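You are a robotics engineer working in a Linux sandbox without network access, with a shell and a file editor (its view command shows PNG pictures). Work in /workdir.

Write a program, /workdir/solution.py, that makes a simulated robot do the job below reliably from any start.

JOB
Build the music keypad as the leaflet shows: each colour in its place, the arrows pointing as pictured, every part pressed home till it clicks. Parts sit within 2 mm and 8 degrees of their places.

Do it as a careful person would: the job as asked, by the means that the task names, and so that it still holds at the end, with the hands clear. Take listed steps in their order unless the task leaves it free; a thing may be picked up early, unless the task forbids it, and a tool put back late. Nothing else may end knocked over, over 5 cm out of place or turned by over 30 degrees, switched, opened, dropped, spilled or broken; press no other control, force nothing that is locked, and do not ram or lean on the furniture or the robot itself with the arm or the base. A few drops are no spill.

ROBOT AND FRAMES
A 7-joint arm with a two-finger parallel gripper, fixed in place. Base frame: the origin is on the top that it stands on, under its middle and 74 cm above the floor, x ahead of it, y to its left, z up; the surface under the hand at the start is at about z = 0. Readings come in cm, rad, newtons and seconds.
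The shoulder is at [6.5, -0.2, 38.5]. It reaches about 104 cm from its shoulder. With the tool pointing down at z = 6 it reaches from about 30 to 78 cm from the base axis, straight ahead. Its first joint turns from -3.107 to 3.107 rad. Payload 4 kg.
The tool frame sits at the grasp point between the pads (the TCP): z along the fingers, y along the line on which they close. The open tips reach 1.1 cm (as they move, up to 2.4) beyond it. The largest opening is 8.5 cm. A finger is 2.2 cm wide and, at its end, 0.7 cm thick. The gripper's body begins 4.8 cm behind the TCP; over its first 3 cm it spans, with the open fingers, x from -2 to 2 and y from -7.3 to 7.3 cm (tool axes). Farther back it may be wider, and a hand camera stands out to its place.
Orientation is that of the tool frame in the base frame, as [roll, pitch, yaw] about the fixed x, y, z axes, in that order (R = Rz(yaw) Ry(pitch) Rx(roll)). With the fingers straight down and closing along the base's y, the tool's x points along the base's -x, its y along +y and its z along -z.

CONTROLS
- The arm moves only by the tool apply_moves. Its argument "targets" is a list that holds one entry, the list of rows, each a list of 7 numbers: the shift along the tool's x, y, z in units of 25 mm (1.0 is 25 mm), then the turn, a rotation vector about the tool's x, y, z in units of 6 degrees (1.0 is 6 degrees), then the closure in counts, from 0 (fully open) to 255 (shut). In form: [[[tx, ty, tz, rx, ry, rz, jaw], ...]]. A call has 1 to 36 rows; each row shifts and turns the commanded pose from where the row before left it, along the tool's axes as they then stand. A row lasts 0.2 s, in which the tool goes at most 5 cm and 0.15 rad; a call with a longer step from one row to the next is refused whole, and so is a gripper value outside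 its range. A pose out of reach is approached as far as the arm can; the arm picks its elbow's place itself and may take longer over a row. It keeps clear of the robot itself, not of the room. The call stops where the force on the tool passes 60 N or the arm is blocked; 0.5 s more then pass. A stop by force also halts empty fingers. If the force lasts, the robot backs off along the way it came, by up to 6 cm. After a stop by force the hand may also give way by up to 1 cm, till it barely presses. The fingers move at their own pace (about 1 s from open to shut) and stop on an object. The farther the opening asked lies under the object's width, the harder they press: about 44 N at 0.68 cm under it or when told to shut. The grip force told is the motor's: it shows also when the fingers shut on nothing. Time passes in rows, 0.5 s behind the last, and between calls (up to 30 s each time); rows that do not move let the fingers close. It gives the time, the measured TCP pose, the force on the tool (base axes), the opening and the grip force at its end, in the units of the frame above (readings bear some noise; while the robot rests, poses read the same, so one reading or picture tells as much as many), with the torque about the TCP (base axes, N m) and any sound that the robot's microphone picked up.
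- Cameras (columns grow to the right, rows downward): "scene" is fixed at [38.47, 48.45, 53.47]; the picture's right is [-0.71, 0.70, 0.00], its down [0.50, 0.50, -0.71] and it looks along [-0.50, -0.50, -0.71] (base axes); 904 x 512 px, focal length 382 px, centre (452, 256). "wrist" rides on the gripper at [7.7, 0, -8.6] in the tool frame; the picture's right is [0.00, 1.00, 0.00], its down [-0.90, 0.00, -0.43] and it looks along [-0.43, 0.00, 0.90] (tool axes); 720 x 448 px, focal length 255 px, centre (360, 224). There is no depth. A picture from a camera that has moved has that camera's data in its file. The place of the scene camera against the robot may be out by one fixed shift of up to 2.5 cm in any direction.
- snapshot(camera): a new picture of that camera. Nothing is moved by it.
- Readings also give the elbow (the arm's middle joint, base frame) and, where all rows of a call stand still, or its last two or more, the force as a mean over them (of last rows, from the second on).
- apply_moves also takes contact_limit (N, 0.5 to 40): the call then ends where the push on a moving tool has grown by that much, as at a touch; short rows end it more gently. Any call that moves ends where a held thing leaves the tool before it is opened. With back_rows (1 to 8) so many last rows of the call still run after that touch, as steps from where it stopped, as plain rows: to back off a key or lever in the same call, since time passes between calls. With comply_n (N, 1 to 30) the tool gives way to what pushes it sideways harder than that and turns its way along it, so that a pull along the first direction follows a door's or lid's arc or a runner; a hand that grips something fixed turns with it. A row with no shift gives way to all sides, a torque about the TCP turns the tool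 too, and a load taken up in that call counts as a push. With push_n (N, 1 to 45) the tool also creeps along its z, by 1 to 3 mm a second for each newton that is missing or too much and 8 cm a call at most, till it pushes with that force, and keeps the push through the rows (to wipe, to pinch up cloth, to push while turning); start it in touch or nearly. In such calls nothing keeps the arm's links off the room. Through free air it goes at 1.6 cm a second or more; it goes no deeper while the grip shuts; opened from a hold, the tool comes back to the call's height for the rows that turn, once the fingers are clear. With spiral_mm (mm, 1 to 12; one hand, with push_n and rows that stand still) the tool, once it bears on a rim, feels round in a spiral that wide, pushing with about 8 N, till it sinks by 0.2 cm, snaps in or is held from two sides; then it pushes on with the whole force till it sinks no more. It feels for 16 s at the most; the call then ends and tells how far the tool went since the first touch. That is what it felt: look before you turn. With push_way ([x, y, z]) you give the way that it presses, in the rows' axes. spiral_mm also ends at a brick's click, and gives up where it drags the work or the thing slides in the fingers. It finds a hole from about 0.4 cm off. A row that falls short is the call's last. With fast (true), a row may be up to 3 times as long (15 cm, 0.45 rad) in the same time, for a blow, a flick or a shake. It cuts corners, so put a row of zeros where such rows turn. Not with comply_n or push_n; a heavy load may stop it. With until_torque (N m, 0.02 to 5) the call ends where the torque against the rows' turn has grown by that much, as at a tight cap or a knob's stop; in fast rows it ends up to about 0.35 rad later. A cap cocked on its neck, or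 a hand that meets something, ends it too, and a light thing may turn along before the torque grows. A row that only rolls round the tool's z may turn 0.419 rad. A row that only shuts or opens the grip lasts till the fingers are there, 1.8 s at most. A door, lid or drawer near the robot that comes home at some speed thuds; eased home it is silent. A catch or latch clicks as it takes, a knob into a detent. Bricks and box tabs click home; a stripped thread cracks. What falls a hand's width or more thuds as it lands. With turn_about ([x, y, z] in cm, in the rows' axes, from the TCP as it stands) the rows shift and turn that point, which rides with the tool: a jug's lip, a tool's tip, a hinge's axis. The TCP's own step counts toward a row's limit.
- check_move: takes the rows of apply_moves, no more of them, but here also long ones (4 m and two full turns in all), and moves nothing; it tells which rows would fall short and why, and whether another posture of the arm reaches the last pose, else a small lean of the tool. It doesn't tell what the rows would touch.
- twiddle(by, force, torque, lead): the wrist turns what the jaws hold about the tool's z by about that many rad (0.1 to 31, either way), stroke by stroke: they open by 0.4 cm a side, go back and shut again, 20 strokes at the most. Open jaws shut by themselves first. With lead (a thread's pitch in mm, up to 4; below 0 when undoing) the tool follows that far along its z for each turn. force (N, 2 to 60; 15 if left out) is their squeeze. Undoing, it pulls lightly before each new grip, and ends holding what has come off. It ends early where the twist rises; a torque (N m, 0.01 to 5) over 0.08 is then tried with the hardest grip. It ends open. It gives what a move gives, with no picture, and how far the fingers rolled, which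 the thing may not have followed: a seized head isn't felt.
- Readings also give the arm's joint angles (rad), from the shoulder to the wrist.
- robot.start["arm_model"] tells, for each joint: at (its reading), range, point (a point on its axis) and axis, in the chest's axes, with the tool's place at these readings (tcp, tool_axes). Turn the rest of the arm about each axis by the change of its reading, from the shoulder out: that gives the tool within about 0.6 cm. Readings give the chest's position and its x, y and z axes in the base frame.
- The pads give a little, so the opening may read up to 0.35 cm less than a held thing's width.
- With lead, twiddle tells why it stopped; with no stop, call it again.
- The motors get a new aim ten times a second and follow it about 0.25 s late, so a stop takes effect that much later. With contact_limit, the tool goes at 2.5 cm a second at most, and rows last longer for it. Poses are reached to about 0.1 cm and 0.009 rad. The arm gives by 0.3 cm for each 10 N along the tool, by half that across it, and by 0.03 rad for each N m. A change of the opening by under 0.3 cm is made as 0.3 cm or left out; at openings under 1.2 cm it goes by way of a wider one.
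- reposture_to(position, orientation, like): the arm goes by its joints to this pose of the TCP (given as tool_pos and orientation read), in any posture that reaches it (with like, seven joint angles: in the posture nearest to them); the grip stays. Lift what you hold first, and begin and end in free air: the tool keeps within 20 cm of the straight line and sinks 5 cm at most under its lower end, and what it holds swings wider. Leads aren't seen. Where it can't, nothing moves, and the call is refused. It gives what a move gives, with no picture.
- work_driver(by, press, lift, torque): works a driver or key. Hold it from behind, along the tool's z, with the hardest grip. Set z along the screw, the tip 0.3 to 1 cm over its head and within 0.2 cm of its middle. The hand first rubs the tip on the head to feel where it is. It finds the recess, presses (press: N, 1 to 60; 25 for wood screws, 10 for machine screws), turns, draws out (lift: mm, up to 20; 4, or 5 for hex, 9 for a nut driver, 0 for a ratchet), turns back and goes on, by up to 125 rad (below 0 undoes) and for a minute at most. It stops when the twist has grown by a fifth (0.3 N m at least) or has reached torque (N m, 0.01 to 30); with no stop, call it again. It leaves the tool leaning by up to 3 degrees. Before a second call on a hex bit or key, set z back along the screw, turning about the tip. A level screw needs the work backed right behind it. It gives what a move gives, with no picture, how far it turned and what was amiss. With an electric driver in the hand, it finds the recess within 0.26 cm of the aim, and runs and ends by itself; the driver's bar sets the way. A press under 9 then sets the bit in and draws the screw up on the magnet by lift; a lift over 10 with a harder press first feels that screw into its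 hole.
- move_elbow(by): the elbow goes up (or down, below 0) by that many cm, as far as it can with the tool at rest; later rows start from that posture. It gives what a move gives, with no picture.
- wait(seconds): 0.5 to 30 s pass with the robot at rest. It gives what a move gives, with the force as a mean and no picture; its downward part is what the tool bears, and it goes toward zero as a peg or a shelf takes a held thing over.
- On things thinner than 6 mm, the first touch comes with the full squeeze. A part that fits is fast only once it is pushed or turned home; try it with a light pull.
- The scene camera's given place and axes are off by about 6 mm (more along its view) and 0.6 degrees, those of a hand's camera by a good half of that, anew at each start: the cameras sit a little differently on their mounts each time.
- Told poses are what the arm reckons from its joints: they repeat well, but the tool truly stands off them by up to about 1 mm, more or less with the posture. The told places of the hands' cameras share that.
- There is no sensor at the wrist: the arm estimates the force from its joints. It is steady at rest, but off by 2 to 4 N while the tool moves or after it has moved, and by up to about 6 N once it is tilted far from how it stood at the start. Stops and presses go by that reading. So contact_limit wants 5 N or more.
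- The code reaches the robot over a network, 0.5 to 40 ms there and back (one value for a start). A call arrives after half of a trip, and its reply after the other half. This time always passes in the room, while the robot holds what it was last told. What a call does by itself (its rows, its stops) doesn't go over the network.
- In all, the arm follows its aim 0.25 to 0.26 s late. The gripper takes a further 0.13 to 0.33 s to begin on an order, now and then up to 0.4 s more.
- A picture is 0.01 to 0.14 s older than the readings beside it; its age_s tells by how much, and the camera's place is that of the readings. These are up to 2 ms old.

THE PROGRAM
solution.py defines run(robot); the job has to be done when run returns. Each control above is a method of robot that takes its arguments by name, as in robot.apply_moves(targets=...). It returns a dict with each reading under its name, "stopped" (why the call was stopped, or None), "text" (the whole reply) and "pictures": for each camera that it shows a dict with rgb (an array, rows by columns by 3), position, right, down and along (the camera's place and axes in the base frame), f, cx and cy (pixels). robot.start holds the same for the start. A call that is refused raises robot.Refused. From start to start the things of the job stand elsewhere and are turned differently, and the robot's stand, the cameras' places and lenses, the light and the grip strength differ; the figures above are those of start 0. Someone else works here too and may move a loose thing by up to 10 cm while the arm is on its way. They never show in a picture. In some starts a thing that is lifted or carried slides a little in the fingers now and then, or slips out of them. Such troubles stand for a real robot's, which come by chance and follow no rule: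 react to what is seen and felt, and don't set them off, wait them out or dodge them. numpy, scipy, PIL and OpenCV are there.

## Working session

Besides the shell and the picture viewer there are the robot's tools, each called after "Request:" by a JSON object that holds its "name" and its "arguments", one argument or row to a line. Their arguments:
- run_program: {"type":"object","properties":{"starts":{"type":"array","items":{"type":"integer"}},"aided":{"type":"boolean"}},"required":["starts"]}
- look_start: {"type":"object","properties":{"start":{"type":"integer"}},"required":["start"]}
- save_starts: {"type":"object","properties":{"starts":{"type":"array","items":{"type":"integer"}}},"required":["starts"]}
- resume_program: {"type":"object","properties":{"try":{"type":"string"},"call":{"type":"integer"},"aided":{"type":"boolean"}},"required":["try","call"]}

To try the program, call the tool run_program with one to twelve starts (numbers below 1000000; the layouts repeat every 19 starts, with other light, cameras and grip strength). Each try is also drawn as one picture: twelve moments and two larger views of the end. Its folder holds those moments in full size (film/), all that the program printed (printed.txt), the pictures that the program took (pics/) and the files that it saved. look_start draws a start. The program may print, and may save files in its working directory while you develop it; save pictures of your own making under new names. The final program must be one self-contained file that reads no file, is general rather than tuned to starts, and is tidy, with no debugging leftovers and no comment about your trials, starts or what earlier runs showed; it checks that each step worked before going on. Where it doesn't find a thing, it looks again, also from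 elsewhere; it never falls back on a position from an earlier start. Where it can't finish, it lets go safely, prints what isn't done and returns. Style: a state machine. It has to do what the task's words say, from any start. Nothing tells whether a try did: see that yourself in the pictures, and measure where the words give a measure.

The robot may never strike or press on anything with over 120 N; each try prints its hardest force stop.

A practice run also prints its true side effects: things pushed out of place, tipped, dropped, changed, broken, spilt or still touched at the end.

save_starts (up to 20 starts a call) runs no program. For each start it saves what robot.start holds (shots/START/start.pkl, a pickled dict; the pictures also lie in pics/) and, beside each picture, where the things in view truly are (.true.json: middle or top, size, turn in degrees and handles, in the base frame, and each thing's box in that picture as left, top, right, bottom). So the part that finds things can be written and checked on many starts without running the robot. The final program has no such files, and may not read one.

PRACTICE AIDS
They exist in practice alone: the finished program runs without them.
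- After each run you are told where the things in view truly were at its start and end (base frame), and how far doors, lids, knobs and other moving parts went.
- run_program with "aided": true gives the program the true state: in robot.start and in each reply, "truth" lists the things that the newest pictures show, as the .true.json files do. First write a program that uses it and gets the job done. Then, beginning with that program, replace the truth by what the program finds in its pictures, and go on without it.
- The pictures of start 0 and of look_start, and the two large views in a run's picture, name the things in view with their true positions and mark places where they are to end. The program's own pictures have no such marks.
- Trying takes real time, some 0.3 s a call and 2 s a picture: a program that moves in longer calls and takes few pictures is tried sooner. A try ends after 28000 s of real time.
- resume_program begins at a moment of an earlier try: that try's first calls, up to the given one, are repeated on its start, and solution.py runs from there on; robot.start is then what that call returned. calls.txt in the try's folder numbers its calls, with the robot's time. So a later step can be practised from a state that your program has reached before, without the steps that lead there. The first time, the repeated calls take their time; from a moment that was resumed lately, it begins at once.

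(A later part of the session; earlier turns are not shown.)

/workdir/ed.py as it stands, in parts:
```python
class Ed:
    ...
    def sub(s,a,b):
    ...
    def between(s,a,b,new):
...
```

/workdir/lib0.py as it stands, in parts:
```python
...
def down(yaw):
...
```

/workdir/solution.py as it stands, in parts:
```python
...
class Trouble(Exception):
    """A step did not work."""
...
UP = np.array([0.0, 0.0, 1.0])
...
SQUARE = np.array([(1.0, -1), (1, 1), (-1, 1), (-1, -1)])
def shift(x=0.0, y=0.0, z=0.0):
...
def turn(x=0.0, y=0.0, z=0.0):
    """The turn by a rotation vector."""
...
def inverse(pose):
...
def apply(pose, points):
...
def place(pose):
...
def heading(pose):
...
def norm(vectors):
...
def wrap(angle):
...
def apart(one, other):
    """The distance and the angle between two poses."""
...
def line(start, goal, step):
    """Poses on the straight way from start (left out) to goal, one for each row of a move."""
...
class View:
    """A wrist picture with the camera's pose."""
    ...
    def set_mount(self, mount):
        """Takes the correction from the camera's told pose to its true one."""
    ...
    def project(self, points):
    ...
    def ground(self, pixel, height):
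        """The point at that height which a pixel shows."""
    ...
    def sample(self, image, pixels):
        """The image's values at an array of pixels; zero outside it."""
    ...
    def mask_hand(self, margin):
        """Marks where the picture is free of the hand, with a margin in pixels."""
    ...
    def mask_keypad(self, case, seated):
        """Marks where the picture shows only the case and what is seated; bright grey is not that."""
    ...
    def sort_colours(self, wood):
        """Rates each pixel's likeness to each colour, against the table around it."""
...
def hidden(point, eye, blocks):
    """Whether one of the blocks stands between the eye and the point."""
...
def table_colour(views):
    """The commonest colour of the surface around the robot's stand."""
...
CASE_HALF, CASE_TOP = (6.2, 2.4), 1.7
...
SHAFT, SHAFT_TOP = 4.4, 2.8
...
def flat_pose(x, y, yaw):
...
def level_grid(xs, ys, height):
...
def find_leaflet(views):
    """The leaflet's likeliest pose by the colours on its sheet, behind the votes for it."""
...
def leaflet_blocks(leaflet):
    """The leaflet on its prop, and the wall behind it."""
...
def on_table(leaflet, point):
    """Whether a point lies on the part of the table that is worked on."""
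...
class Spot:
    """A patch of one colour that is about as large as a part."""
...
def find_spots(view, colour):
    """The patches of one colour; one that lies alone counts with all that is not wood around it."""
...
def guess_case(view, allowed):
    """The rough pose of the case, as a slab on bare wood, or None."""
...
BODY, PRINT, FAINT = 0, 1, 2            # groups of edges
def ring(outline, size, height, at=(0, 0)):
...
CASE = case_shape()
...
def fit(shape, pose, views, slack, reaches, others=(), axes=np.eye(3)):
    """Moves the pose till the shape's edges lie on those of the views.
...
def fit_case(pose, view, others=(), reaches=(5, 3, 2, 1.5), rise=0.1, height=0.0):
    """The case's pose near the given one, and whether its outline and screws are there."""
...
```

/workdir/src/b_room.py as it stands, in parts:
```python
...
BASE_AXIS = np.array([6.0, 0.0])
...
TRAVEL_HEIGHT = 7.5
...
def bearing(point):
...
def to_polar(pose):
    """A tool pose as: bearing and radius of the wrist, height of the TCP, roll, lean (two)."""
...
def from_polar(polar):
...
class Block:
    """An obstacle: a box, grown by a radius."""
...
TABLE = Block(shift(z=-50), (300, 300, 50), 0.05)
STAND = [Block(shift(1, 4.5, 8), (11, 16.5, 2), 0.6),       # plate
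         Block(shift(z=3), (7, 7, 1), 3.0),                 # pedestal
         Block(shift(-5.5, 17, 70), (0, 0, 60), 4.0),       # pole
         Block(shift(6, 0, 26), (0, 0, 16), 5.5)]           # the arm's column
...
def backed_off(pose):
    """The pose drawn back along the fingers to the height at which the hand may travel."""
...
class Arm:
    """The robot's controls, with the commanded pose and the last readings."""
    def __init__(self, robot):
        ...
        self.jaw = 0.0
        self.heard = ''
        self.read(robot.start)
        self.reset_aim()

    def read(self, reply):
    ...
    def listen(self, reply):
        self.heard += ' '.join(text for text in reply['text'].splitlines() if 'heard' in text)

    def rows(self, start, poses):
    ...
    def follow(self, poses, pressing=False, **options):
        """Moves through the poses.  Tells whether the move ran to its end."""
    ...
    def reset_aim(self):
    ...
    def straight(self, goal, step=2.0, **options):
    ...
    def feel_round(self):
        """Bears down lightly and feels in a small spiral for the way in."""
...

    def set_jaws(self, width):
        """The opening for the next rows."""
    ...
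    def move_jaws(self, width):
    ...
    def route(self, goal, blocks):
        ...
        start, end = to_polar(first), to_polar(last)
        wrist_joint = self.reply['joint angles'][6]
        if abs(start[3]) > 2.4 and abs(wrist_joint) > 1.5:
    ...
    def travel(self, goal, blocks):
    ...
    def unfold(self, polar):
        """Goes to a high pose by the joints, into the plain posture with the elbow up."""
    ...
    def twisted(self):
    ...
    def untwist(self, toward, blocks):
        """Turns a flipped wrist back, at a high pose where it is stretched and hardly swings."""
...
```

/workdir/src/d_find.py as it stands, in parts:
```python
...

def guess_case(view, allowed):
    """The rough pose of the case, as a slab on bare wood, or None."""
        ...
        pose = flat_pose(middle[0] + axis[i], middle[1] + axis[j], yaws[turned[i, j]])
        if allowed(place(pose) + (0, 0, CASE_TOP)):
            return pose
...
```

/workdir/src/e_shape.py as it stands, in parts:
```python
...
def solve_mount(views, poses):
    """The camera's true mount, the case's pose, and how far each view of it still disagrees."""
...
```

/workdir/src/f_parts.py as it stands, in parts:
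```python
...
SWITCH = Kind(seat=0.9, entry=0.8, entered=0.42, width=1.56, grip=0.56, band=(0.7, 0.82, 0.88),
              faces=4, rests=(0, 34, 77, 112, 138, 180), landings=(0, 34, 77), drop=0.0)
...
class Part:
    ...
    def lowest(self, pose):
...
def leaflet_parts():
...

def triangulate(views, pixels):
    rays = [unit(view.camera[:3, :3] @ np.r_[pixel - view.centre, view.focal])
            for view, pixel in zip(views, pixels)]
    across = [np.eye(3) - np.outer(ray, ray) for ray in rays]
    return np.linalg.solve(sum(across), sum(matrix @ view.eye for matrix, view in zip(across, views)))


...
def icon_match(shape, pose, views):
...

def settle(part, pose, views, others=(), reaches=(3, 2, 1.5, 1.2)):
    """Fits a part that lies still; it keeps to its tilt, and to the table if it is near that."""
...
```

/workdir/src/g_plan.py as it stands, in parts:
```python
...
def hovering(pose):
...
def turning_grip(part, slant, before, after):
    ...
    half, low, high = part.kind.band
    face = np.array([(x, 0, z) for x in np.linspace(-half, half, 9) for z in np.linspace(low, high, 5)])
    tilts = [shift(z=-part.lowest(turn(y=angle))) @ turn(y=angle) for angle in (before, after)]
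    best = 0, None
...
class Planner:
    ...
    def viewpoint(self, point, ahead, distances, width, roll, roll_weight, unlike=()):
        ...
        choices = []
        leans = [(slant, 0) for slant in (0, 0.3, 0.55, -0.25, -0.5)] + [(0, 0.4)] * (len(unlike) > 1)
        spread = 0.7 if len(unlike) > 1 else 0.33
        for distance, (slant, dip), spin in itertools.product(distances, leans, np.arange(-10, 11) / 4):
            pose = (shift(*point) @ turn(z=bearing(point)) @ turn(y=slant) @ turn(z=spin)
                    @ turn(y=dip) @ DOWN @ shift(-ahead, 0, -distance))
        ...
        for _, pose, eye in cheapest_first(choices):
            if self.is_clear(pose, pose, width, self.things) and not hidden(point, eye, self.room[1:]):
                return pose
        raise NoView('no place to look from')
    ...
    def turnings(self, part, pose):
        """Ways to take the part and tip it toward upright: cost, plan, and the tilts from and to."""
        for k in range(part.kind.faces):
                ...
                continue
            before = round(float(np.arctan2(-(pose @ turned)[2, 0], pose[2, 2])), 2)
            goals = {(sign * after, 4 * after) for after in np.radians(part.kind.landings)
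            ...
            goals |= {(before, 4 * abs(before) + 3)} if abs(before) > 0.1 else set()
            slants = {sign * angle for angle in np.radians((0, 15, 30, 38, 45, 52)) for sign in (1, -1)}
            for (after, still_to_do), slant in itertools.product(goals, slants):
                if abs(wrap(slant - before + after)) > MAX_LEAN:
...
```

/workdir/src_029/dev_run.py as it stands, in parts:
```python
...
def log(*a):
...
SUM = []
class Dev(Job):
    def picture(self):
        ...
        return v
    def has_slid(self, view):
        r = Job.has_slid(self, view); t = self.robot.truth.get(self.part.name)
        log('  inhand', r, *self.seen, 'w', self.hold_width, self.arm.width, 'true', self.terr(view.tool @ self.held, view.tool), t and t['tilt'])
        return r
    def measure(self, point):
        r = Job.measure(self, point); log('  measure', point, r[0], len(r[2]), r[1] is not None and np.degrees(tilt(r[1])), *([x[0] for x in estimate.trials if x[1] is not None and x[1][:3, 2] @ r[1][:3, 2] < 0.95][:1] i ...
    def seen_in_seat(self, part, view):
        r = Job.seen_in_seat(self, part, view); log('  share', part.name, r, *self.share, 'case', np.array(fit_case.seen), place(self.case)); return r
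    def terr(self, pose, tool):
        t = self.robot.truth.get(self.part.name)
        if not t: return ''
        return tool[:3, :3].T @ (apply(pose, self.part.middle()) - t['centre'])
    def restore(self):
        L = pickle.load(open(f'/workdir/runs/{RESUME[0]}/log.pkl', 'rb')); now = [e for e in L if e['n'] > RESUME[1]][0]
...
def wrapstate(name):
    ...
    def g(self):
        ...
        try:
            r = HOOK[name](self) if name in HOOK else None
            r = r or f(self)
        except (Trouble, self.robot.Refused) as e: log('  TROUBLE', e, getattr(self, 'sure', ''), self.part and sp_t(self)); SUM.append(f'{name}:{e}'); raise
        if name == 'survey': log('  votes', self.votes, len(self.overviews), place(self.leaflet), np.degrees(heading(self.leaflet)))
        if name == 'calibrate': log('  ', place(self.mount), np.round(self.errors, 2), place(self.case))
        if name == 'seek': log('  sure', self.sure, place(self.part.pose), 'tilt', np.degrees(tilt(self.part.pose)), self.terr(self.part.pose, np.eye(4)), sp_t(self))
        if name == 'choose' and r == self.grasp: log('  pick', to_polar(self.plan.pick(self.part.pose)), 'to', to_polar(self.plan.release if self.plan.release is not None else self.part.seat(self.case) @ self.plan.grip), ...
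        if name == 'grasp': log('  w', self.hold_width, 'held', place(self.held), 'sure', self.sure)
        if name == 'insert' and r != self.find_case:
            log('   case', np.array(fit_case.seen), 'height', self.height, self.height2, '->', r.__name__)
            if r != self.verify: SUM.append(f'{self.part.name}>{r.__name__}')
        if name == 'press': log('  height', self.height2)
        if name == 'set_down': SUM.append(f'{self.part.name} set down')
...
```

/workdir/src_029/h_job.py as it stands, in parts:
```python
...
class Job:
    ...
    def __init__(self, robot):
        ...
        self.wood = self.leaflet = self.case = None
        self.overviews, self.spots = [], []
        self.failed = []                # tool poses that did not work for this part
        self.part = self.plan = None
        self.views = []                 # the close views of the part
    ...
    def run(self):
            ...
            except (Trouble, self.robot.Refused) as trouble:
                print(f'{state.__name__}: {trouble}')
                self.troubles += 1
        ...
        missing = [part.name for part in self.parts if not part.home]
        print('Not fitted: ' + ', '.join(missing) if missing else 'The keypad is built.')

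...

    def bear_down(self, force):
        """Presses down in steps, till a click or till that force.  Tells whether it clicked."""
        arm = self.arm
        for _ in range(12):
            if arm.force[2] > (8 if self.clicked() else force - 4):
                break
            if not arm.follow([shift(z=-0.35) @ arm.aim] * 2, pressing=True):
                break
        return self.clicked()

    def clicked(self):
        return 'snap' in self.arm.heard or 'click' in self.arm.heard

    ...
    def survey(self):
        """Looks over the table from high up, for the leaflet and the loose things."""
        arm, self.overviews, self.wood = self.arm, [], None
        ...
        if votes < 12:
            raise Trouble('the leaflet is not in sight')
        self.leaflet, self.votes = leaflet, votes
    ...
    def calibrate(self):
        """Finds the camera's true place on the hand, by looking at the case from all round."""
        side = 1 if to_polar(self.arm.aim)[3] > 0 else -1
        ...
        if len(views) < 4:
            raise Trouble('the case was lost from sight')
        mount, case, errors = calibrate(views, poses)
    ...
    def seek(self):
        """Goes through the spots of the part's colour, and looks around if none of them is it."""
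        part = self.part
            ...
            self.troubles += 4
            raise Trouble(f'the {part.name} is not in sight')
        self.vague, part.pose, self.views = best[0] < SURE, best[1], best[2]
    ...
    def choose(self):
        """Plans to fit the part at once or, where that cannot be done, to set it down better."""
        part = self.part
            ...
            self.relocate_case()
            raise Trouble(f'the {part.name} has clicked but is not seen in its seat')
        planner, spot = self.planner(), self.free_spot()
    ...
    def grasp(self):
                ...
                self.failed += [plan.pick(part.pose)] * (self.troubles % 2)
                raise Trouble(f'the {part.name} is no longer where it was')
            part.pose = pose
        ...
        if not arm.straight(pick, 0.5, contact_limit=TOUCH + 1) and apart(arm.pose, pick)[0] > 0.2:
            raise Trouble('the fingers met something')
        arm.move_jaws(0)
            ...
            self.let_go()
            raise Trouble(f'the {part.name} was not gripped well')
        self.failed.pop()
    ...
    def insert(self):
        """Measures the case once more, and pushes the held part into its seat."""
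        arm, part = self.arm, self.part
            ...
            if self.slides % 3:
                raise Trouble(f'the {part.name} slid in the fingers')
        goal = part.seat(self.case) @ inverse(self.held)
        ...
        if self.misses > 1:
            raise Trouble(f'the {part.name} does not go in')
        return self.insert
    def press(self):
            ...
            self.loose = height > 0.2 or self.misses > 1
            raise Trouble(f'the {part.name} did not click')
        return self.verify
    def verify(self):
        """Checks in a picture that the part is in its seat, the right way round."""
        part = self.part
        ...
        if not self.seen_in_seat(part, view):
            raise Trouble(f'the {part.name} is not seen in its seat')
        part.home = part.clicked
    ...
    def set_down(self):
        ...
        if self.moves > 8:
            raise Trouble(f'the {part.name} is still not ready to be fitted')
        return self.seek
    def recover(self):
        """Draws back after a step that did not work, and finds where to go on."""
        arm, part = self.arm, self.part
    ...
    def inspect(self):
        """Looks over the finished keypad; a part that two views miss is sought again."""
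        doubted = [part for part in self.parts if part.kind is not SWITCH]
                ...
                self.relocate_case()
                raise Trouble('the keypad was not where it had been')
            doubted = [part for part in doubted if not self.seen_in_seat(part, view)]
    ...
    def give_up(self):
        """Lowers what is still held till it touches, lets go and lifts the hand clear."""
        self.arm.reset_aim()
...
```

```bash
cd /workdir && cat > /tmp/e.py <<'EOF'
from ed import Ed
with Ed('f_parts.py') as e:
    e.sub('''    return np.linalg.solve(sum(across), sum(matrix @ view.eye for matrix, view in zip(across, views)))
''','''    feet = [matrix @ view.eye for matrix, view in zip(across, views)]
    return np.linalg.solve(sum(across), sum(feet))
''')
    e.sub('''def triangulate(views, pixels):
''','''def triangulate(views, pixels):
    """The point that lies nearest to the rays through the pixels."""
''')
with Ed('g_plan.py') as e:
    e.sub('''    face = np.array([(x, 0, z) for x in np.linspace(-half, half, 9) for z in np.linspace(low, high, 5)])
''','''    face = list(itertools.product(np.linspace(-half, half, 9), [0], np.linspace(low, high, 5)))
''')
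    e.between('''        leans = [(slant, 0)''','''            pose = (shift(*point)''','''        leans, spread = [(slant, 0) for slant in (0, 0.3, 0.55, -0.25, -0.5)], 0.33
        if len(unlike) > 1:
            leans, spread = leans + [(0, 0.4)], 0.7
        spins = np.arange(-10, 11) / 4
        for distance, (slant, dip), spin in itertools.product(distances, leans, spins):
''')
    e.sub('''            if self.is_clear(pose, pose, width, self.things) and not hidden(point, eye, self.room[1:]):
''','''            clear = self.is_clear(pose, pose, width, self.things)
            if clear and not hidden(point, eye, self.room[1:]):
''')
    e.between('''        """Ways to take the part and tip it''','''            before = round(''','''        """Ways to take the part and tip it toward upright: cost, plan, tilt before and after."""
        slants = np.radians((0, 15, -15, 30, -30, 38, -38, 45, -45, 52, -52))
        faces = part.kind.faces if 0.5 < tilt(pose) < 2.6 else 4
        for k in range(faces):
            turned = turn(z=2 * np.pi * k / faces)
            if abs((pose @ turned)[2, 1]) > 0.15:
                continue
''')
    e.sub('''            slants = {sign * angle for angle in np.radians((0, 15, 30, 38, 45, 52)) for sign in (1, -1)}
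''','')
EOF
PYTHONPATH=. python3 /tmp/e.py
cat > src/h_bench.py <<'EOF'


# ----------------------------------------------------- what is known, and how it is found out

WORK_MIDDLE = (5, -29, 0)   # the middle of the table's working area, in the leaflet's frame
TOUCH = 6.5                 # newtons that count as a touch


class Bench:
    """The arm at the table: what is known of the things, and the acts that the states share."""

    def __init__(self, robot):
        self.robot, self.arm = robot, Arm(robot)
        self.parts = leaflet_parts()
        self.room = [TABLE, *STAND]
        self.mount, self.calibrated = np.eye(4), False
        self.wood = self.leaflet = self.case = None
        self.overviews, self.spots = [], []
        self.part = None                # the part that is being worked on
        self.held = None                # its pose in the tool frame
        self.hold_width = 0.0
        self.failed = []                # tool poses that did not work for it

    # ---- moving

    def planner(self):
        things = [Block(shift(*spot.point), (0.55, 0.55, 0.3), 0.6) for spot in self.neighbours()]
        if self.case is not None:
            things.append(Block(self.case, (*CASE_HALF, CASE_TOP), 0.03))
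            things.append(Block(self.case @ shift(SHAFT), (0.3, 0.3, SHAFT_TOP), 0.0))
            for shape, seat in self.seated():
                for solid in shape.solids[-2:]:
                    (half, _, low), high = solid.low.max(0), solid.high[0, 2]
                    things.append(Block(seat @ shift(z=low), (half, half, high - low), 0.05))
        return Planner(self.room, things, self.failed)

    def go(self, goal):
        """Travels to the goal; where the arm falls short, once more from its plain posture."""
        for again in (False, True):
            if again or (self.arm.twisted() and self.held is None):
                self.arm.untwist(bearing(apply(self.leaflet, WORK_MIDDLE)), self.room)
            try:
                self.arm.travel(goal, self.room)
                return
            except Trouble:
                if self.held is not None:
                    self.check_hold()
                if again or self.arm.reply['stopped']:
                    self.failed.append(goal)
                    raise

    def check_hold(self):
        if not self.arm.holding():
            raise Trouble(f'the {self.part.name} slipped out')

    def lift(self):
        if self.arm.pose[2, 3] < TRAVEL_HEIGHT - 0.3:
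            self.arm.straight(hovering(self.arm.aim))

    def let_go(self):
        """Takes the load off the tool, opens the jaws a little and lifts them."""
        arm = self.arm
        arm.unload()
        width = max(arm.width, self.part.kind.width)
        arm.move_jaws(width + 0.9)
        self.held = None
        if arm.width < width + 0.4:
            arm.move_jaws(width + 1.3)
        self.lift()

    def touch_down(self, goal, beyond):
        """Sinks slowly to the goal and a little beyond, till something is met."""
        self.arm.straight(shift(z=-beyond) @ goal, 0.2, pressing=True, contact_limit=TOUCH)

    # ---- looking

    def picture(self):
        reply = self.robot.snapshot(camera='wrist')
        self.arm.listen(reply)
        view = View(reply['pictures']['wrist'], self.arm.width)
        view.set_mount(self.mount)
        view.mask_hand(3 if self.calibrated else 12)
        if self.wood is not None:
            view.sort_colours(self.wood)
        return view

    def look(self):
        view = self.picture()
        if self.calibrated:
            view.mask_keypad(self.case, self.seated())
        self.note_spots(view)
        return view

    def look_at(self, point, ahead, distances, roll=None, unlike=()):
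        wish = (to_polar(self.arm.aim)[3], 0.3) if roll is None else (roll, 3.0)
        width = self.arm.width if self.held is not None else 3.2
        if self.held is None:
            self.arm.set_jaws(width)
        self.go(self.planner().viewpoint(point, ahead, distances, width, *wish, unlike))
        return self.look()

    def look_around(self, near=None):
        """Views of the surroundings of a point, low ones first, and then of the whole table."""
        origin = place(self.arm.pose) if near is None else near
        points = [apply(self.leaflet, (x, y, 0)) for y in (-22, -42) for x in (5, -20, 30)]
        points.sort(key=lambda point: norm(point - origin))
        high = (next(self.search_heights), 30)
        looks = [] if near is None else [(near * (1, 1, 0), (7.6, 12)), (near * (1, 1, 0), high)]
        for point, distances in looks + [(point, high) for point in points]:
            for roll in (1.7, -1.7) if to_polar(self.arm.aim)[3] > 0 else (-1.7, 1.7):
                with contextlib.suppress(NoView):
                    yield self.look_at(point, distances[0] / 6, distances, roll)

    def in_sight(self, view, point):
        return on_table(self.leaflet, point) and not hidden(point, view.eye, self.room[1:-1])

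    # ---- the loose parts

    def note_spots(self, view):
        """Replaces what is known of the loose parts wherever the view shows the table."""
        def shown(point):
            around = view.project(point + ring(SQUARE, 1.5, 0))
            return (view.sample(view.free, around).min() > 0.9 and self.in_sight(view, point)
                    and norm(point - view.eye) < 60)

        wanted = sorted({part.colour for part in self.parts if not part.home})
        fresh = [spot for colour in wanted for spot in find_spots(view, colour)
                 if self.in_sight(view, spot.point)]
        if self.held is not None:
            in_hand = view.project(place(view.tool @ self.held))
            fresh = [spot for spot in fresh if norm(view.project(spot.point) - in_hand) > 30]
        for spot in fresh:
            spot.range = norm(spot.point - view.eye)
        for old in self.spots:
            again = [spot for spot in fresh
                     if spot.colour == old.colour and norm(spot.point - old.point) < 2.5]
            if again and old.range < 0.6 * again[0].range:
                again[0].point, again[0].range = old.point, old.range
            if not again and old.colour in wanted and not shown(old.point):
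                fresh.append(old)
        self.spots = fresh

    def neighbours(self):
        """The spots that are loose things other than the part that is being worked on."""
        spots = [spot for spot in self.spots if spot.score >= 0.5 and not self.on_case(spot.point)]
        if self.part is None or self.part.pose is None:
            return spots
        middle, alike = apply(self.part.pose, self.part.middle()), (self.part.colour, 'grey')
        return [spot for spot in spots
                if norm(spot.point - middle) > (1.9 if spot.colour in alike else 1.3)]

    def measure(self, point):
        """Looks at a spot from several sides: how surely it is the part, its pose, and the views.

        Two views do for a part that stands untouched; any other is also seen from low down.
        """
        part, looked, views, pixels = self.part, [], [], []
        sure, pose = 0, None
        for ahead in (6.5, 0.5, 0.5, 0.5, 0.5):
            try:
                view = self.look_at(point, ahead, (6.5, 10, 15), unlike=looked)
            except NoView:
                continue
            looked.append(view)
            height = 0.9 + CASE_TOP * self.on_case(point)
            near = [(view.ground(view.project(spot.point), height), spot.score)
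                    for spot in find_spots(view, part.colour)]
            near = [(other, score) for other, score in near if norm((other - point)[:2]) < 3]
            if not near:
                if views or (len(looked) == 1 and part.pose is not None):
                    continue
                break
            point = max(near, key=lambda spot: spot[1] - 0.15 * norm(spot[0] - point))[0]
            views.append(view)
            pixels.append(view.project(point))
            if len(views) > 1:
                sure, pose = self.identify(views, triangulate(views, pixels))
                untouched = part.pose is None and sure > 0.6 and tilt(pose) < 0.1
                if untouched or sure < 0.2 or len(views) == 4:
                    break
        return sure, pose, views

    def identify(self, views, point):
        """How surely the thing at the point is the part and not another of its colour; its pose."""
        if not -2 < point[2] < 7:
            return 0, None
        sure, pose = estimate(self.part, views, point, self.keypad())
        for other in self.parts:
            rival = other.colour == self.part.colour and other is not self.part and not other.home
            if rival and estimate(other, views, point, self.keypad())[0] > sure:
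                return 0, None
        return sure, pose

    def roughness(self, point):
        """How much light and shade the overviews show on the table around a point."""
        square = point + level_grid(*[np.linspace(-5.5, 5.5, 45)] * 2, 0)
        spreads = []
        for view in self.overviews:
            pixels = view.project(square)
            if view.sample(view.free, pixels).min() > 0.9 and not hidden(point, view.eye, STAND):
                spreads.append(np.ptp(view.sample(view.light, pixels)))
        return np.median(spreads) if spreads else 0.6

    def free_spot(self):
        """A bare place on the table, in easy reach and near the case."""
        choices, neighbours = [], self.neighbours()
        for x, y in itertools.product(range(-28, 38, 2), range(-50, -17, 2)):
            point = apply(self.leaflet, (x, y, 0))
            gap = min([norm(spot.point - point) for spot in neighbours], default=99)
            from_stand = min(block.distance(point + 8 * UP) for block in STAND)
            if gap >= 5 and from_stand >= 12 and not self.on_case(point, 5):
                cost = (20 * max(0.25, self.roughness(point)) + 0.5 * max(0, 8 - gap)
                        + 0.3 * abs(norm(point[:2] - BASE_AXIS) - 47)
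                        + 0.08 * norm(point - place(self.case)))
                choices.append((cost, point))
        if not choices:
            raise Trouble('no free place on the table')
        return cheapest_first(choices)[0][1]

    # ---- the case and what is seated in it

    def on_case(self, point, margin=0.0):
        if self.case is None:
            return False
        return (abs(apply(inverse(self.case), point)[:2]) < np.add(CASE_HALF, margin)).all()

    def seated(self, case=None):
        """The shapes and poses of the parts that are home."""
        case = self.case if case is None else case
        return [(part.shape, part.seat(case)) for part in self.parts if part.home]

    def keypad(self):
        return [(CASE, self.case), *self.seated()]

    def case_in(self, view):
        """The case's pose in a view, wherever it lies, or None."""
        guess = guess_case(view, self.in_sight)
        if guess is None:
            return None
        rated, pixel = [(0, None)], view.project(apply(guess, CASE_TOP * UP))
        for height, yaw in itertools.product((-0.8, 0, 0.8), heading(guess) + np.array([0, np.pi])):
            with contextlib.suppress(Trouble):
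                pose = flat_pose(*view.ground(pixel, CASE_TOP + height)[:2], yaw)
                pose, _ = fit_case(pose, view, self.seated(pose), (8, 5, 3), 0.15, height)
                pose, seen = fit_case(pose, view, self.seated(pose), (2, 1.5), 0.3, pose[2, 3])
                if self.calibrated:
                    pose, seen = fit_case(pose, view, self.seated(pose), (2, 1.5))
                outline, sockets = (support(CASE, pose, view, self.seated(pose), group)
                                    for group in (BODY, FAINT))
                parts = sum(colour_at_seat(part, pose, view) for part in self.parts if part.home)
                if seen and sockets + parts > 0.3:
                    rated.append((outline + sockets + parts, pose))
        return max(rated, key=lambda entry: entry[0])[1]

    def relocate_case(self):
        """Finds the case from afar and measures it from near by."""
        known, near = (self.overviews[::-1], None) if self.case is None else ([], place(self.case))
        for view in itertools.chain(known, self.look_around(near)):
            guess = guess_case(view, self.in_sight)
            if guess is None:
                continue
            distances = (10, 14, 19) if self.held is None else (6, 10, 14)
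            pose = self.case_in(self.look_at(apply(guess, CASE_TOP * UP), 4, distances))
            if pose is not None:
                self.case = pose
                return
            self.case = guess
        raise Trouble('the case is not in sight')

    def track_case(self, view, nearer):
        """Measures the case anew.  Tells whether it is still about where it was."""
        try:
            pose, seen = fit_case(self.case, view, self.seated() + nearer)
        except Trouble:
            return False
        if seen:
            self.case = pose
        return seen

    def in_seat(self, part, pose):
        error = inverse(part.seat(self.case)) @ pose
        twist = wrap(heading(error) * part.turns) / part.turns
        return (norm(place(error)[:2]) < 0.2 and abs(error[2, 3]) < 0.35
                and max(tilt(error), abs(twist)) < np.radians(8))

    def seen_in_seat(self, part, view):
        """Whether the view shows the part in its seat: its edges, its colour and its icon."""
        others = [(shape, seat) for shape, seat in self.seated() if shape is not part.shape]
        slack = (0.2, 0.2, 0.08, 0, 0, 0.05)
        pose = fit(part.shape, part.seat(self.case), [view], slack, (3, 2, 1.5), others)
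        shares = [support(part.shape, pose, view, others), colour_at_seat(part, self.case, view)]
        if part.shape.marks:
            shares.append(icon_match(part.shape, pose, [view]))
        return min(shares) > 0.4 and self.in_seat(part, pose)

    def has_slid(self, view):
        """Whether the opening or the view shows that the part has shifted in the fingers."""
        expected = view.tool @ self.held
        pose = fit(self.part.shape, expected, [view], (0.3, 0.1, 0, 0, 0, 0), (3, 2, 1.5, 1.2),
                   axes=view.tool[:3, :3])
        return (apart(pose, expected)[0] > 0.14 or abs(self.arm.width - self.hold_width) > 0.08
                or support(self.part.shape, pose, view) < 0.43)
EOF
rm src/h_job.py
cat > src/i_job.py <<'EOF'


# ------------------------------------------------------------------------- the state machine

SURVEY_HEIGHT, SURVEY_RADIUS = 35.0, 36.0   # above the leaflet and short of the wall
# Looks at the case for calibration: roll, how far ahead of the fingers it lies, distance.
CALIBRATION_LOOKS = ((2, 6, 7), (2, 1, 12), (0.7, 7, 8), (-0.7, 2, 7), (-2, 7, 13), (-2, 2, 7))
FULL_PRESS = 50.0                           # newtons
SURE = 0.45                                 # from this match on, a pose is believed
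MAX_TROUBLES = 24                           # for each part
DEGENERATE = (ValueError, ArithmeticError, cv2.error)   # from a view that allows no fit


class Job(Bench):
    """Each state is a method that returns the next state; any trouble leads to recover.

    survey -> find_case -> calibrate -> next_part
    next_part -> seek -> choose -> grasp -> carry -> insert -> verify [-> press] -> next_part
                                   grasp -> set_down -> seek    (to right a part or to turn it)
    next_part -> inspect                                        (when all parts are home)
    """

    def __init__(self, robot):
        super().__init__(robot)
        self.plan = None
        self.views = []                 # the close views of the part
        self.vague = False              # the part's pose is known only roughly
        self.loose = False              # the part did not go home under the fingers
        self.troubles = self.moves = self.misses = self.slides = self.inspections = 0

    def run(self):
        state = self.survey
        while state:
            try:
                state = state()
            except (Trouble, self.robot.Refused, *DEGENERATE) as trouble:
                print(f'{state.__name__}: {trouble}')
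                self.troubles += 1
                state = None if state == self.give_up else self.recover
            if state and self.troubles > MAX_TROUBLES + 2 * self.arm.holding():
                state = self.give_up
        missing = [part.name for part in self.parts if not part.home]
        print('Not fitted: ' + ', '.join(missing) if missing else 'The keypad is built.')

    def survey(self):
        """Looks over the table from high up, for the leaflet and the loose things."""
        def overview(toward, roll):
            arm.travel(from_polar([toward, SURVEY_RADIUS, SURVEY_HEIGHT, roll, 0, 0]), self.room)
            self.overviews.append(self.picture())

        arm, self.overviews, self.wood = self.arm, [], None
        toward, radius = to_polar(arm.pose)[:2]
        side = 1 if arm.reply['joint angles'][6] > 0 else -1
        inward = (SURVEY_RADIUS - radius) * np.array([np.cos(toward), np.sin(toward)])
        arm.set_jaws(0)
        arm.straight(shift(z=SURVEY_HEIGHT - arm.pose[2, 3]) @ arm.aim, 4)
        arm.straight(shift(*inward) @ arm.aim, 4)
        arm.unfold([toward, SURVEY_RADIUS, SURVEY_HEIGHT, 1.9 * side, 0, 0])
        for roll in (1.9 * side, 0, -1.9 * side):
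            overview(toward, roll)
        self.wood = table_colour(self.overviews)
        for view in self.overviews:
            view.sort_colours(self.wood)
        votes, leaflet = find_leaflet(self.overviews)
        for elsewhere in (0.0, 1.0, -1.0):
            if votes > 28:
                break
            toward = np.clip(bearing(place(leaflet)), -1.6, 1.6) if votes > 6 else elsewhere
            overview(toward, -1.6 * side)
            overview(toward, 1.6 * side)
            side = -side
            votes, leaflet = find_leaflet(self.overviews)
        if votes < 12:
            self.troubles += 5
            raise Trouble('the leaflet is not in sight')
        self.leaflet, self.room = leaflet, [TABLE, *STAND, *leaflet_blocks(leaflet)]
        for way in (-side, side):
            overview(bearing(apply(leaflet, WORK_MIDDLE)) + 0.3 * way, 1.6 * way)
        for view in self.overviews:
            self.note_spots(view)
        return self.find_case

    def find_case(self):
        self.troubles += 1
        self.relocate_case()
        if not self.calibrated:
            return self.calibrate
        return self.next_part if self.held is None else self.carry

    def calibrate(self):
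        """Finds the camera's true place on the hand, by looking at the case from all round."""
        side = 1 if to_polar(self.arm.aim)[3] > 0 else -1
        views, poses = [], []
        for roll, ahead, distance in CALIBRATION_LOOKS:
            middle = apply(self.case, CASE_TOP * UP)
            view = self.look_at(middle, ahead, (distance, distance + 4, distance + 9), side * roll)
            pose = self.case_in(view)
            if pose is not None:
                self.case = pose
                views.append(view)
                poses.append(pose)
        if len(views) < 4:
            raise Trouble('the case was lost from sight')
        mount, case, errors = solve_mount(views, poses)
        if max(errors) > 0.15:
            raise Trouble('the views of the case do not agree')
        self.mount, self.case, self.calibrated = mount, case, True
        return self.next_part

    def next_part(self):
        part = next((part for part in self.parts if not part.home), None)
        if part is not self.part:
            self.part, self.failed, self.loose = part, [], False
            self.troubles = self.moves = self.slides = 0
            self.arm.clicked = False
        return self.seek if part else self.inspect

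    def seek(self):
        """Goes through the spots of the part's colour, and looks around if none of them is it."""
        def promise(spot):
            if near is None:
                return spot.score - 0.3 * self.on_case(spot.point)
            return spot.score - 0.04 * norm(spot.point - near)

        def untried(least):
            return [spot for spot in self.spots if spot.colour == part.colour and spot.score > least
                    and all(norm(spot.point - point) > 1.5 for point in tried)]

        part = self.part
        near = None if part.pose is None else place(part.pose)
        search, tried, best = None, [], (0, None, [])
        for looks in itertools.count():
            least = 0.6 if looks < 2 and near is None else 0.08 if looks else 0.3
            while best[0] < SURE and untried(least):
                tried.append(max(untried(least), key=promise).point)
                best = max(best, self.measure(tried[-1]), key=lambda found: found[0])
            search = search or self.look_around(tried[0] if tried else near)
            if best[0] >= SURE or next(search, None) is None:
                break
        if best[0] < 0.25:
            self.troubles += 4
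            raise Trouble(f'the {part.name} is not in sight')
        self.vague, part.pose, self.views = best[0] < SURE, best[1], best[2]
        return self.choose

    def choose(self):
        """Plans to fit the part at once or, where that cannot be done, to set it down better."""
        part = self.part
        raised = part.lowest(part.pose) > 0.35
        if self.on_case(place(part.pose), 3) and not any(
                self.track_case(view, [(part.shape, part.pose)]) for view in self.views):
            self.relocate_case()
        if self.in_seat(part, part.pose) and not (self.loose or self.vague):
            part.home = part.clicked
            return self.next_part if part.home else self.press
        if raised and part.clicked:
            self.relocate_case()
            raise Trouble(f'the {part.name} has clicked but is not seen in its seat')
        planner, spot = self.planner(), self.free_spot()
        self.plan = None
        if not self.vague:
            cost, self.plan = planner.fitting(part, part.pose, self.case)
            if raised or self.plan is None or (cost > 4.5 and not self.moves):
                self.plan = planner.moving(part, part.pose, self.case, spot) or self.plan
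        self.plan = self.plan or planner.clearing(part, part.pose, spot)
        return self.grasp

    def grasp(self):
        """Takes the part after a last look at it, and checks the opening before and after."""
        arm, part, plan = self.arm, self.part, self.plan
        arm.set_jaws(plan.opening)
        self.go(backed_off(plan.pick(part.pose)))
        view = self.look()
        if not plan.rough:
            pose = settle(part, part.pose, [*self.views, view], self.keypad())
            if support(part.shape, pose, view, self.keypad()) < 0.4:
                if self.troubles % 2:   # every other time, from another side
                    self.failed.append(plan.pick(part.pose))
                raise Trouble(f'the {part.name} is no longer where it was')
            part.pose = pose
        pick = plan.pick(part.pose)
        self.failed.append(pick)        # till it has worked
        arm.straight(pick @ shift(z=-2.2))
        if not arm.straight(pick, 0.5, contact_limit=TOUCH + 1) and apart(arm.pose, pick)[0] > 0.2:
            raise Trouble('the fingers met something')
        arm.move_jaws(0)
        give = 0.06 if part.kind is SWITCH else 0.25
        least = part.kind.width - give if plan.release is None else 0.7
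        if not least < arm.width < plan.opening - 0.3:
            self.let_go()
            raise Trouble(f'the {part.name} was not gripped well')
        self.failed.pop()
        self.held, self.hold_width = inverse(arm.pose) @ part.pose @ plan.turned, arm.width
        if not plan.rough:              # the pads square and centre the part
            self.held[:3, :3], self.held[1, 3] = inverse(plan.grip)[:3, :3], 0
        self.spots = self.neighbours()
        self.misses, self.loose, part.clicked, arm.clicked = 0, False, False, False
        free = shift(z=1) @ arm.aim
        arm.follow([free, *line(free, backed_off(free), 2.0)])
        self.check_hold()
        return self.carry if plan.release is None else self.set_down

    def carry(self):
        self.go(hovering(self.part.seat(self.case) @ inverse(self.held)))
        return self.insert

    def insert(self):
        """Measures the case once more, and pushes the held part into its seat."""
        def height():
            return arm.pose[2, 3] - goal[2, 3]

        arm, part = self.arm, self.part
        self.check_hold()
        view = self.look()
        if not self.track_case(view, [(part.shape, view.tool @ self.held)]):
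            return self.find_case
        if self.has_slid(view):
            self.slides += 1
            if self.slides % 3:         # every third time the touch decides
                raise Trouble(f'the {part.name} slid in the fingers')
        goal = part.seat(self.case) @ inverse(self.held)
        arm.straight(shift(z=part.kind.entry + 0.4) @ goal, 1.0)
        self.check_hold()
        self.touch_down(goal, 0.6)
        self.check_hold()
        if not arm.clicked and height() > part.kind.entered:
            arm.feel_round()
        if height() < 0.7:
            arm.bear_down(14 if part.kind is SWITCH else 24)
        if arm.clicked or -0.4 < height() < part.kind.entered:
            part.pose = part.seat(self.case)
            self.let_go()
            return self.verify
        self.misses += 1
        arm.unload()
        self.lift()
        if self.misses > 1:
            raise Trouble(f'the {part.name} does not go in')
        return self.insert

    def verify(self):
        """Checks in a picture that the part is in its seat, the right way round."""
        part = self.part
        part.clicked |= self.arm.clicked
        self.arm.move_jaws(3.0)
        view = self.look()
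        if not self.track_case(view, [(part.shape, part.seat(self.case))]):
            return self.find_case
        if not self.seen_in_seat(part, view):
            raise Trouble(f'the {part.name} is not seen in its seat')
        part.home = part.clicked
        return self.next_part if part.home else self.press

    def press(self):
        """Presses a part that is in its seat home with the shut fingers, till it clicks."""
        def cost(pose):
            turning = apart(pose, arm.aim)[1]
            return planner.effort(pose, hovering(pose)) + 6 * lean(pose) + 0.3 * turning

        arm, part, planner = self.arm, self.part, self.planner()
        top = part.seat(self.case) @ shift(z=2 * part.middle()[2] - part.kind.grip)
        goal = min((top @ grip for grip in fitting_grips(part.kind)), key=cost)
        arm.set_jaws(0)
        self.go(hovering(goal))
        arm.move_jaws(0)
        arm.straight(shift(z=0.7) @ goal, 1.0)
        self.touch_down(goal, 0.8)
        arm.bear_down(FULL_PRESS)
        height = arm.pose[2, 3] - goal[2, 3]
        arm.unload()
        self.lift()
        if not arm.clicked:
            self.misses += 1
            self.loose = height > 0.2 or self.misses > 1
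            raise Trouble(f'the {part.name} did not click')
        return self.verify

    def set_down(self):
        """Sets the held part down on the table, to take it anew."""
        arm, part, release = self.arm, self.part, self.plan.release
        self.go(hovering(release))
        arm.straight(shift(z=1.2) @ release)
        self.check_hold()
        self.touch_down(release, 0.8)
        part.pose = arm.pose @ self.held
        self.let_go()
        self.spots.append(Spot(part.colour, apply(part.pose, part.middle()), 1.0))
        self.moves += 1
        if self.moves > 8:
            raise Trouble(f'the {part.name} is still not ready to be fitted')
        return self.seek

    def recover(self):
        """Draws back after a step that did not work, and finds where to go on."""
        arm, part = self.arm, self.part
        arm.reset_aim()
        if self.leaflet is None:
            return self.survey
        if self.held is None and arm.pose[2, 3] < TRAVEL_HEIGHT - 0.3:
            arm.straight(backed_off(arm.aim))
        self.lift()
        if self.held is not None:
            if arm.holding():
                return self.put_aside
            part.pose, self.held = arm.pose @ self.held, None
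            part.clicked = arm.clicked
            self.spots = [spot for spot in self.spots if spot.colour != part.colour]
        return self.next_part if self.calibrated else self.find_case

    def put_aside(self):
        """Plans to set the held part down as it is."""
        self.plan.release = self.planner().putting(
            self.part, inverse(self.held), self.arm.pose @ self.held, self.free_spot())
        return self.set_down

    def inspect(self):
        """Looks over the finished keypad; a part that two views miss is sought again."""
        doubted = [part for part in self.parts if part.kind is not SWITCH]
        for roll in (0.8, -0.8):
            view = self.look_at(apply(self.case, CASE_TOP * UP), 4, (9, 13, 18), roll)
            if not self.track_case(view, []):
                self.relocate_case()
                raise Trouble('the keypad was not where it had been')
            doubted = [part for part in doubted if not self.seen_in_seat(part, view)]
            if not doubted:
                return None
        self.inspections += 1
        for part in doubted:
            part.home = False
        return self.next_part if self.inspections < 3 else None

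    def give_up(self):
        """Lowers what is still held till it touches, lets go and lifts the hand clear."""
        arm = self.arm
        arm.reset_aim()
        if self.held is not None and arm.holding():
            self.touch_down(shift(z=-self.part.lowest(arm.aim @ self.held)) @ arm.aim, 0.5)
            self.let_go()
        self.lift()
        return None


def run(robot):
    Job(robot).run()
EOF
cat > /tmp/e.py <<'EOF'
from ed import Ed
with Ed('h_bench.py') as e:
    e.sub('''        self.overviews, self.spots = [], []
''','''        self.overviews, self.spots = [], []
        self.search_heights = itertools.cycle((17, 19, 21, 23))     # each search sees other views
''')
with Ed('f_parts.py') as e:
    e.sub('''def settle(''','''def colour_at_seat(part, case, view):
    """How clearly a part's colour shows at its seat, from 0 to 1; glossy faces may lack it."""
    body = part.shape.solids[-2 if part.kind is SWITCH else -1]
    mask = view.outline(apply(part.seat(case), np.vstack([body.low, body.high])))
    return min(1, 2.5 * (view.colour[part.colour] * mask).sum() / max(1, mask.sum()))


def settle(''')
with Ed('b_room.py') as e:
    e.sub("        self.heard = ''\n","        self.clicked = False            # whether a click has been heard\n")
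    e.sub('''        self.heard += ' '.join(text for text in reply['text'].splitlines() if 'heard' in text)
''','''        heard = ' '.join(text for text in reply['text'].splitlines() if 'heard' in text)
        self.clicked |= 'snap' in heard or 'click' in heard

    def holding(self):
        return self.jaw > 250 and self.width > 0.7
''')
    e.sub('''    def set_jaws(''','''    def bear_down(self, force):
        """Presses down in steps, till a click or till that force."""
        for _ in range(12):
            if self.force[2] > (8 if self.clicked else force - 4):
                break
            if not self.follow([shift(z=-0.35) @ self.aim] * 2, pressing=True):
                break

    def unload(self):
        self.follow([shift(z=0.02) @ self.pose] * 2, pressing=True)

    def set_jaws(''')
with Ed('dev_run.py') as e:
    e.between('    def has_slid','    def terr','''    def has_slid(self, view):
        r, L = peek(Job.has_slid, self, view); t = self.robot.truth.get(self.part.name)
        log('  inhand', r, place(inverse(view.tool) @ L['pose']) - place(self.held), LAST['support'][-1], 'w', self.hold_width, self.arm.width, 'true', self.terr(view.tool @ self.held, view.tool), t and t['tilt'])
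        return r
    def measure(self, point):
        r = Job.measure(self, point); log('  measure', point, r[0], len(r[2]), r[1] is not None and np.degrees(tilt(r[1]))); return r
    def track_case(self, view, nearer):
        r = Job.track_case(self, view, nearer); self.cs = np.array(LAST['support'][-2:])
        if not r: log('  lost case', self.cs)
        return r
    def seen_in_seat(self, part, view):
        r, L = peek(Job.seen_in_seat, self, part, view); log('  share', part.name, r, np.array(L['shares']), place(inverse(part.seat(self.case)) @ L['pose']), 'case', self.cs, place(self.case)); return r
''')
    e.sub('class Dev(Job):','''import sys
LAST = {'support': []}
_support = support
def support(*a, **k):
    r = _support(*a, **k); LAST['support'] = LAST['support'][-3:] + [r]; return r
def peek(f, *a):
    got = []
    def tr(frame, ev, arg):
        got.append(frame); sys.setprofile(None)
    sys.setprofile(tr); r = f(*a)
    return r, got[0].f_locals
class Dev(Job):''')
    e.between('        try:\n            r = HOOK','        if name == \'choose\'','''        try:
            r = HOOK[name](self) if name in HOOK else None
            if r: return r
            r, L = peek(f, self)
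        except (Trouble, self.robot.Refused) as e: log('  TROUBLE', e, np.array(LAST['support'][-1:]), self.part and sp_t(self)); SUM.append(f'{name}:{e}'); raise
        except DEGENERATE: log(traceback.format_exc()); print('DEGENERATE'); raise
        if name == 'survey': log('  votes', L['votes'], len(self.overviews), place(self.leaflet), np.degrees(heading(self.leaflet)), self.wood)
        if name == 'calibrate': log('  mount', place(self.mount), np.round(L['errors'], 2), place(self.case))
        if name == 'seek': log('  sure', L['best'][0], place(self.part.pose), 'tilt', np.degrees(tilt(self.part.pose)), self.terr(self.part.pose, np.eye(4)), sp_t(self))
''')
    e.sub("'sure', self.sure)","'sure', LAST['support'][-1])")
    e.sub("log('   case', np.array(fit_case.seen), 'height', self.height, self.height2, '->', r.__name__)","log('   case', self.cs, 'goal', place(L['goal']), '->', r.__name__)")
    e.sub("log('  height', self.height2)","log('  height', L['height'])")
EOF
PYTHONPATH=. python3 /tmp/e.py; awk 'length>100{print FILENAME":"FNR": "$0}' src/[a-i]_*.py; ./mk.sh src/dev_run.py
cat > chk.py <<'EOF'
import ast,builtins,sys,symtable,re
src=open('solution.py').read();t=symtable.symtable(src,'s','exec')
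G={s.get_name() for s in t.get_symbols() if s.is_assigned() or s.is_imported()}|set(dir(builtins));used=set()
def walk(x):
    for s in x.get_symbols():
        if s.is_referenced() and s.is_global():
            used.add(s.get_name())
            if s.get_name() not in G: print('undefined',x.get_name(),s.get_name())
        if x.get_type()=='function' and s.is_local() and not s.is_referenced() and s.get_name() not in('_','.0','self') and len(re.findall(r'\b'+s.get_name()+r'\b',src))<2: print('unused local',x.get_name(),s.get_name())
        if x.get_type()=='function' and s.is_local() and s.get_name() in G-set(dir(builtins))-{'_'}: print('shadow',x.get_name(),s.get_name())
    for c in x.get_children(): walk(c)
walk(t);print('unused',G-set(dir(builtins))-used)
T=ast.parse(src);st={n.attr for n in ast.walk(T) if isinstance(n,ast.Attribute) and isinstance(n.ctx,ast.Store)};ld={n.attr for n in ast.walk(T) if isinstance(n,ast.Attribute) and isinstance(n.ctx,ast.Load)}
me={f.name for c in ast.walk(T) if isinstance(c,ast.ClassDef) for f in c.body if isinstance(f,ast.FunctionDef)};fl={f.target.id for c in ast.walk(T) if isinstance(c,ast.ClassDef) for f in c.body if isinstance(f,ast.AnnAssign)}
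print('never read',(st|me|fl)-ld)
print('unknown',{n.attr for n in ast.walk(T) if isinstance(n,ast.Attribute) and ast.unparse(n.value) in('self','arm','self.arm','part','self.part','view','plan','planner','match')}-st-me-fl)
EOF
./mk.sh; python3 chk.py;  ./mk.sh src/dev_run.py; python3 chk.py | grep undefined
```

```text
shadow wrap angle
shadow ring outline
shadow add_edge outline
shadow cap_shape outline
shadow fit_case outline
shadow turning_grip angle
shadow leads_on angle
shadow case_in outline
unused {'run'}
never read set()
unknown set()
```

```bash
cd /workdir && cat > /tmp/e.py <<'EOF'
from ed import Ed
with Ed('d_find.py') as e:
    e.sub('def guess_case(view, allowed):','def guess_case(view, in_sight):')
    e.sub('if allowed(place(pose) + (0, 0, CASE_TOP)):','if in_sight(view, apply(pose, CASE_TOP * UP)):')
EOF
PYTHONPATH=. python3 /tmp/e.py; ./mk.sh src/dev_run.py; cat src/dev_drop.py src/dev_t.py
```

```text
RNG = np.random.default_rng(SEED); DROPS = {}
def drop(self):
    p = self.part; DROPS[p.name] = DROPS.get(p.name, 0) + 1
    if DROPS[p.name] <= COUNT.get(p.colour if p.colour != 'grey' else p.name, 0):
        off = self.case[:3, :3] @ np.r_[RNG.uniform(-1, 1, 2) * RNG.choice([0.3, 1.0, 2.0]), 0]
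        c = place(self.arm.aim @ self.held)
        self.arm.straight(shift(*c + off) @ turn(*RNG.uniform(-1, 1, 3) * RNG.choice([0.1, 0.3])) @ shift(*-c) @ self.arm.aim)
        self.arm.move_jaws(3.0); self.arm.move_jaws(0); self.robot.snapshot(camera='wrist')
        t = self.robot.truth.get(p.name); log('DROP', p.name, t and apply(inverse(self.case), t['centre']), t and t['tilt'])
HOOK['insert'] = drop
_hs = Dev.has_slid
def hs(self, view):
    r = _hs(self, view); d = OFFS.pop(self.part.name, 0)
    if d:
        a = RNG.uniform(0, 6.28); self.held = shift(d * np.cos(a), d * np.sin(a)) @ self.held; log('OFFSET', d, a)
    return r
Dev.has_slid = hs
RESUME = ('025_start4', 131); SEED = 2
COUNT = {'white cap': 3, 'knob': 5}
OFFS = {'green switch': 0.25, 'teal cap': 0.2, 'pink cap': 0.12, 'orange cap': 0.27, 'knob': 0.2}
MAX_TROUBLES = 12
```

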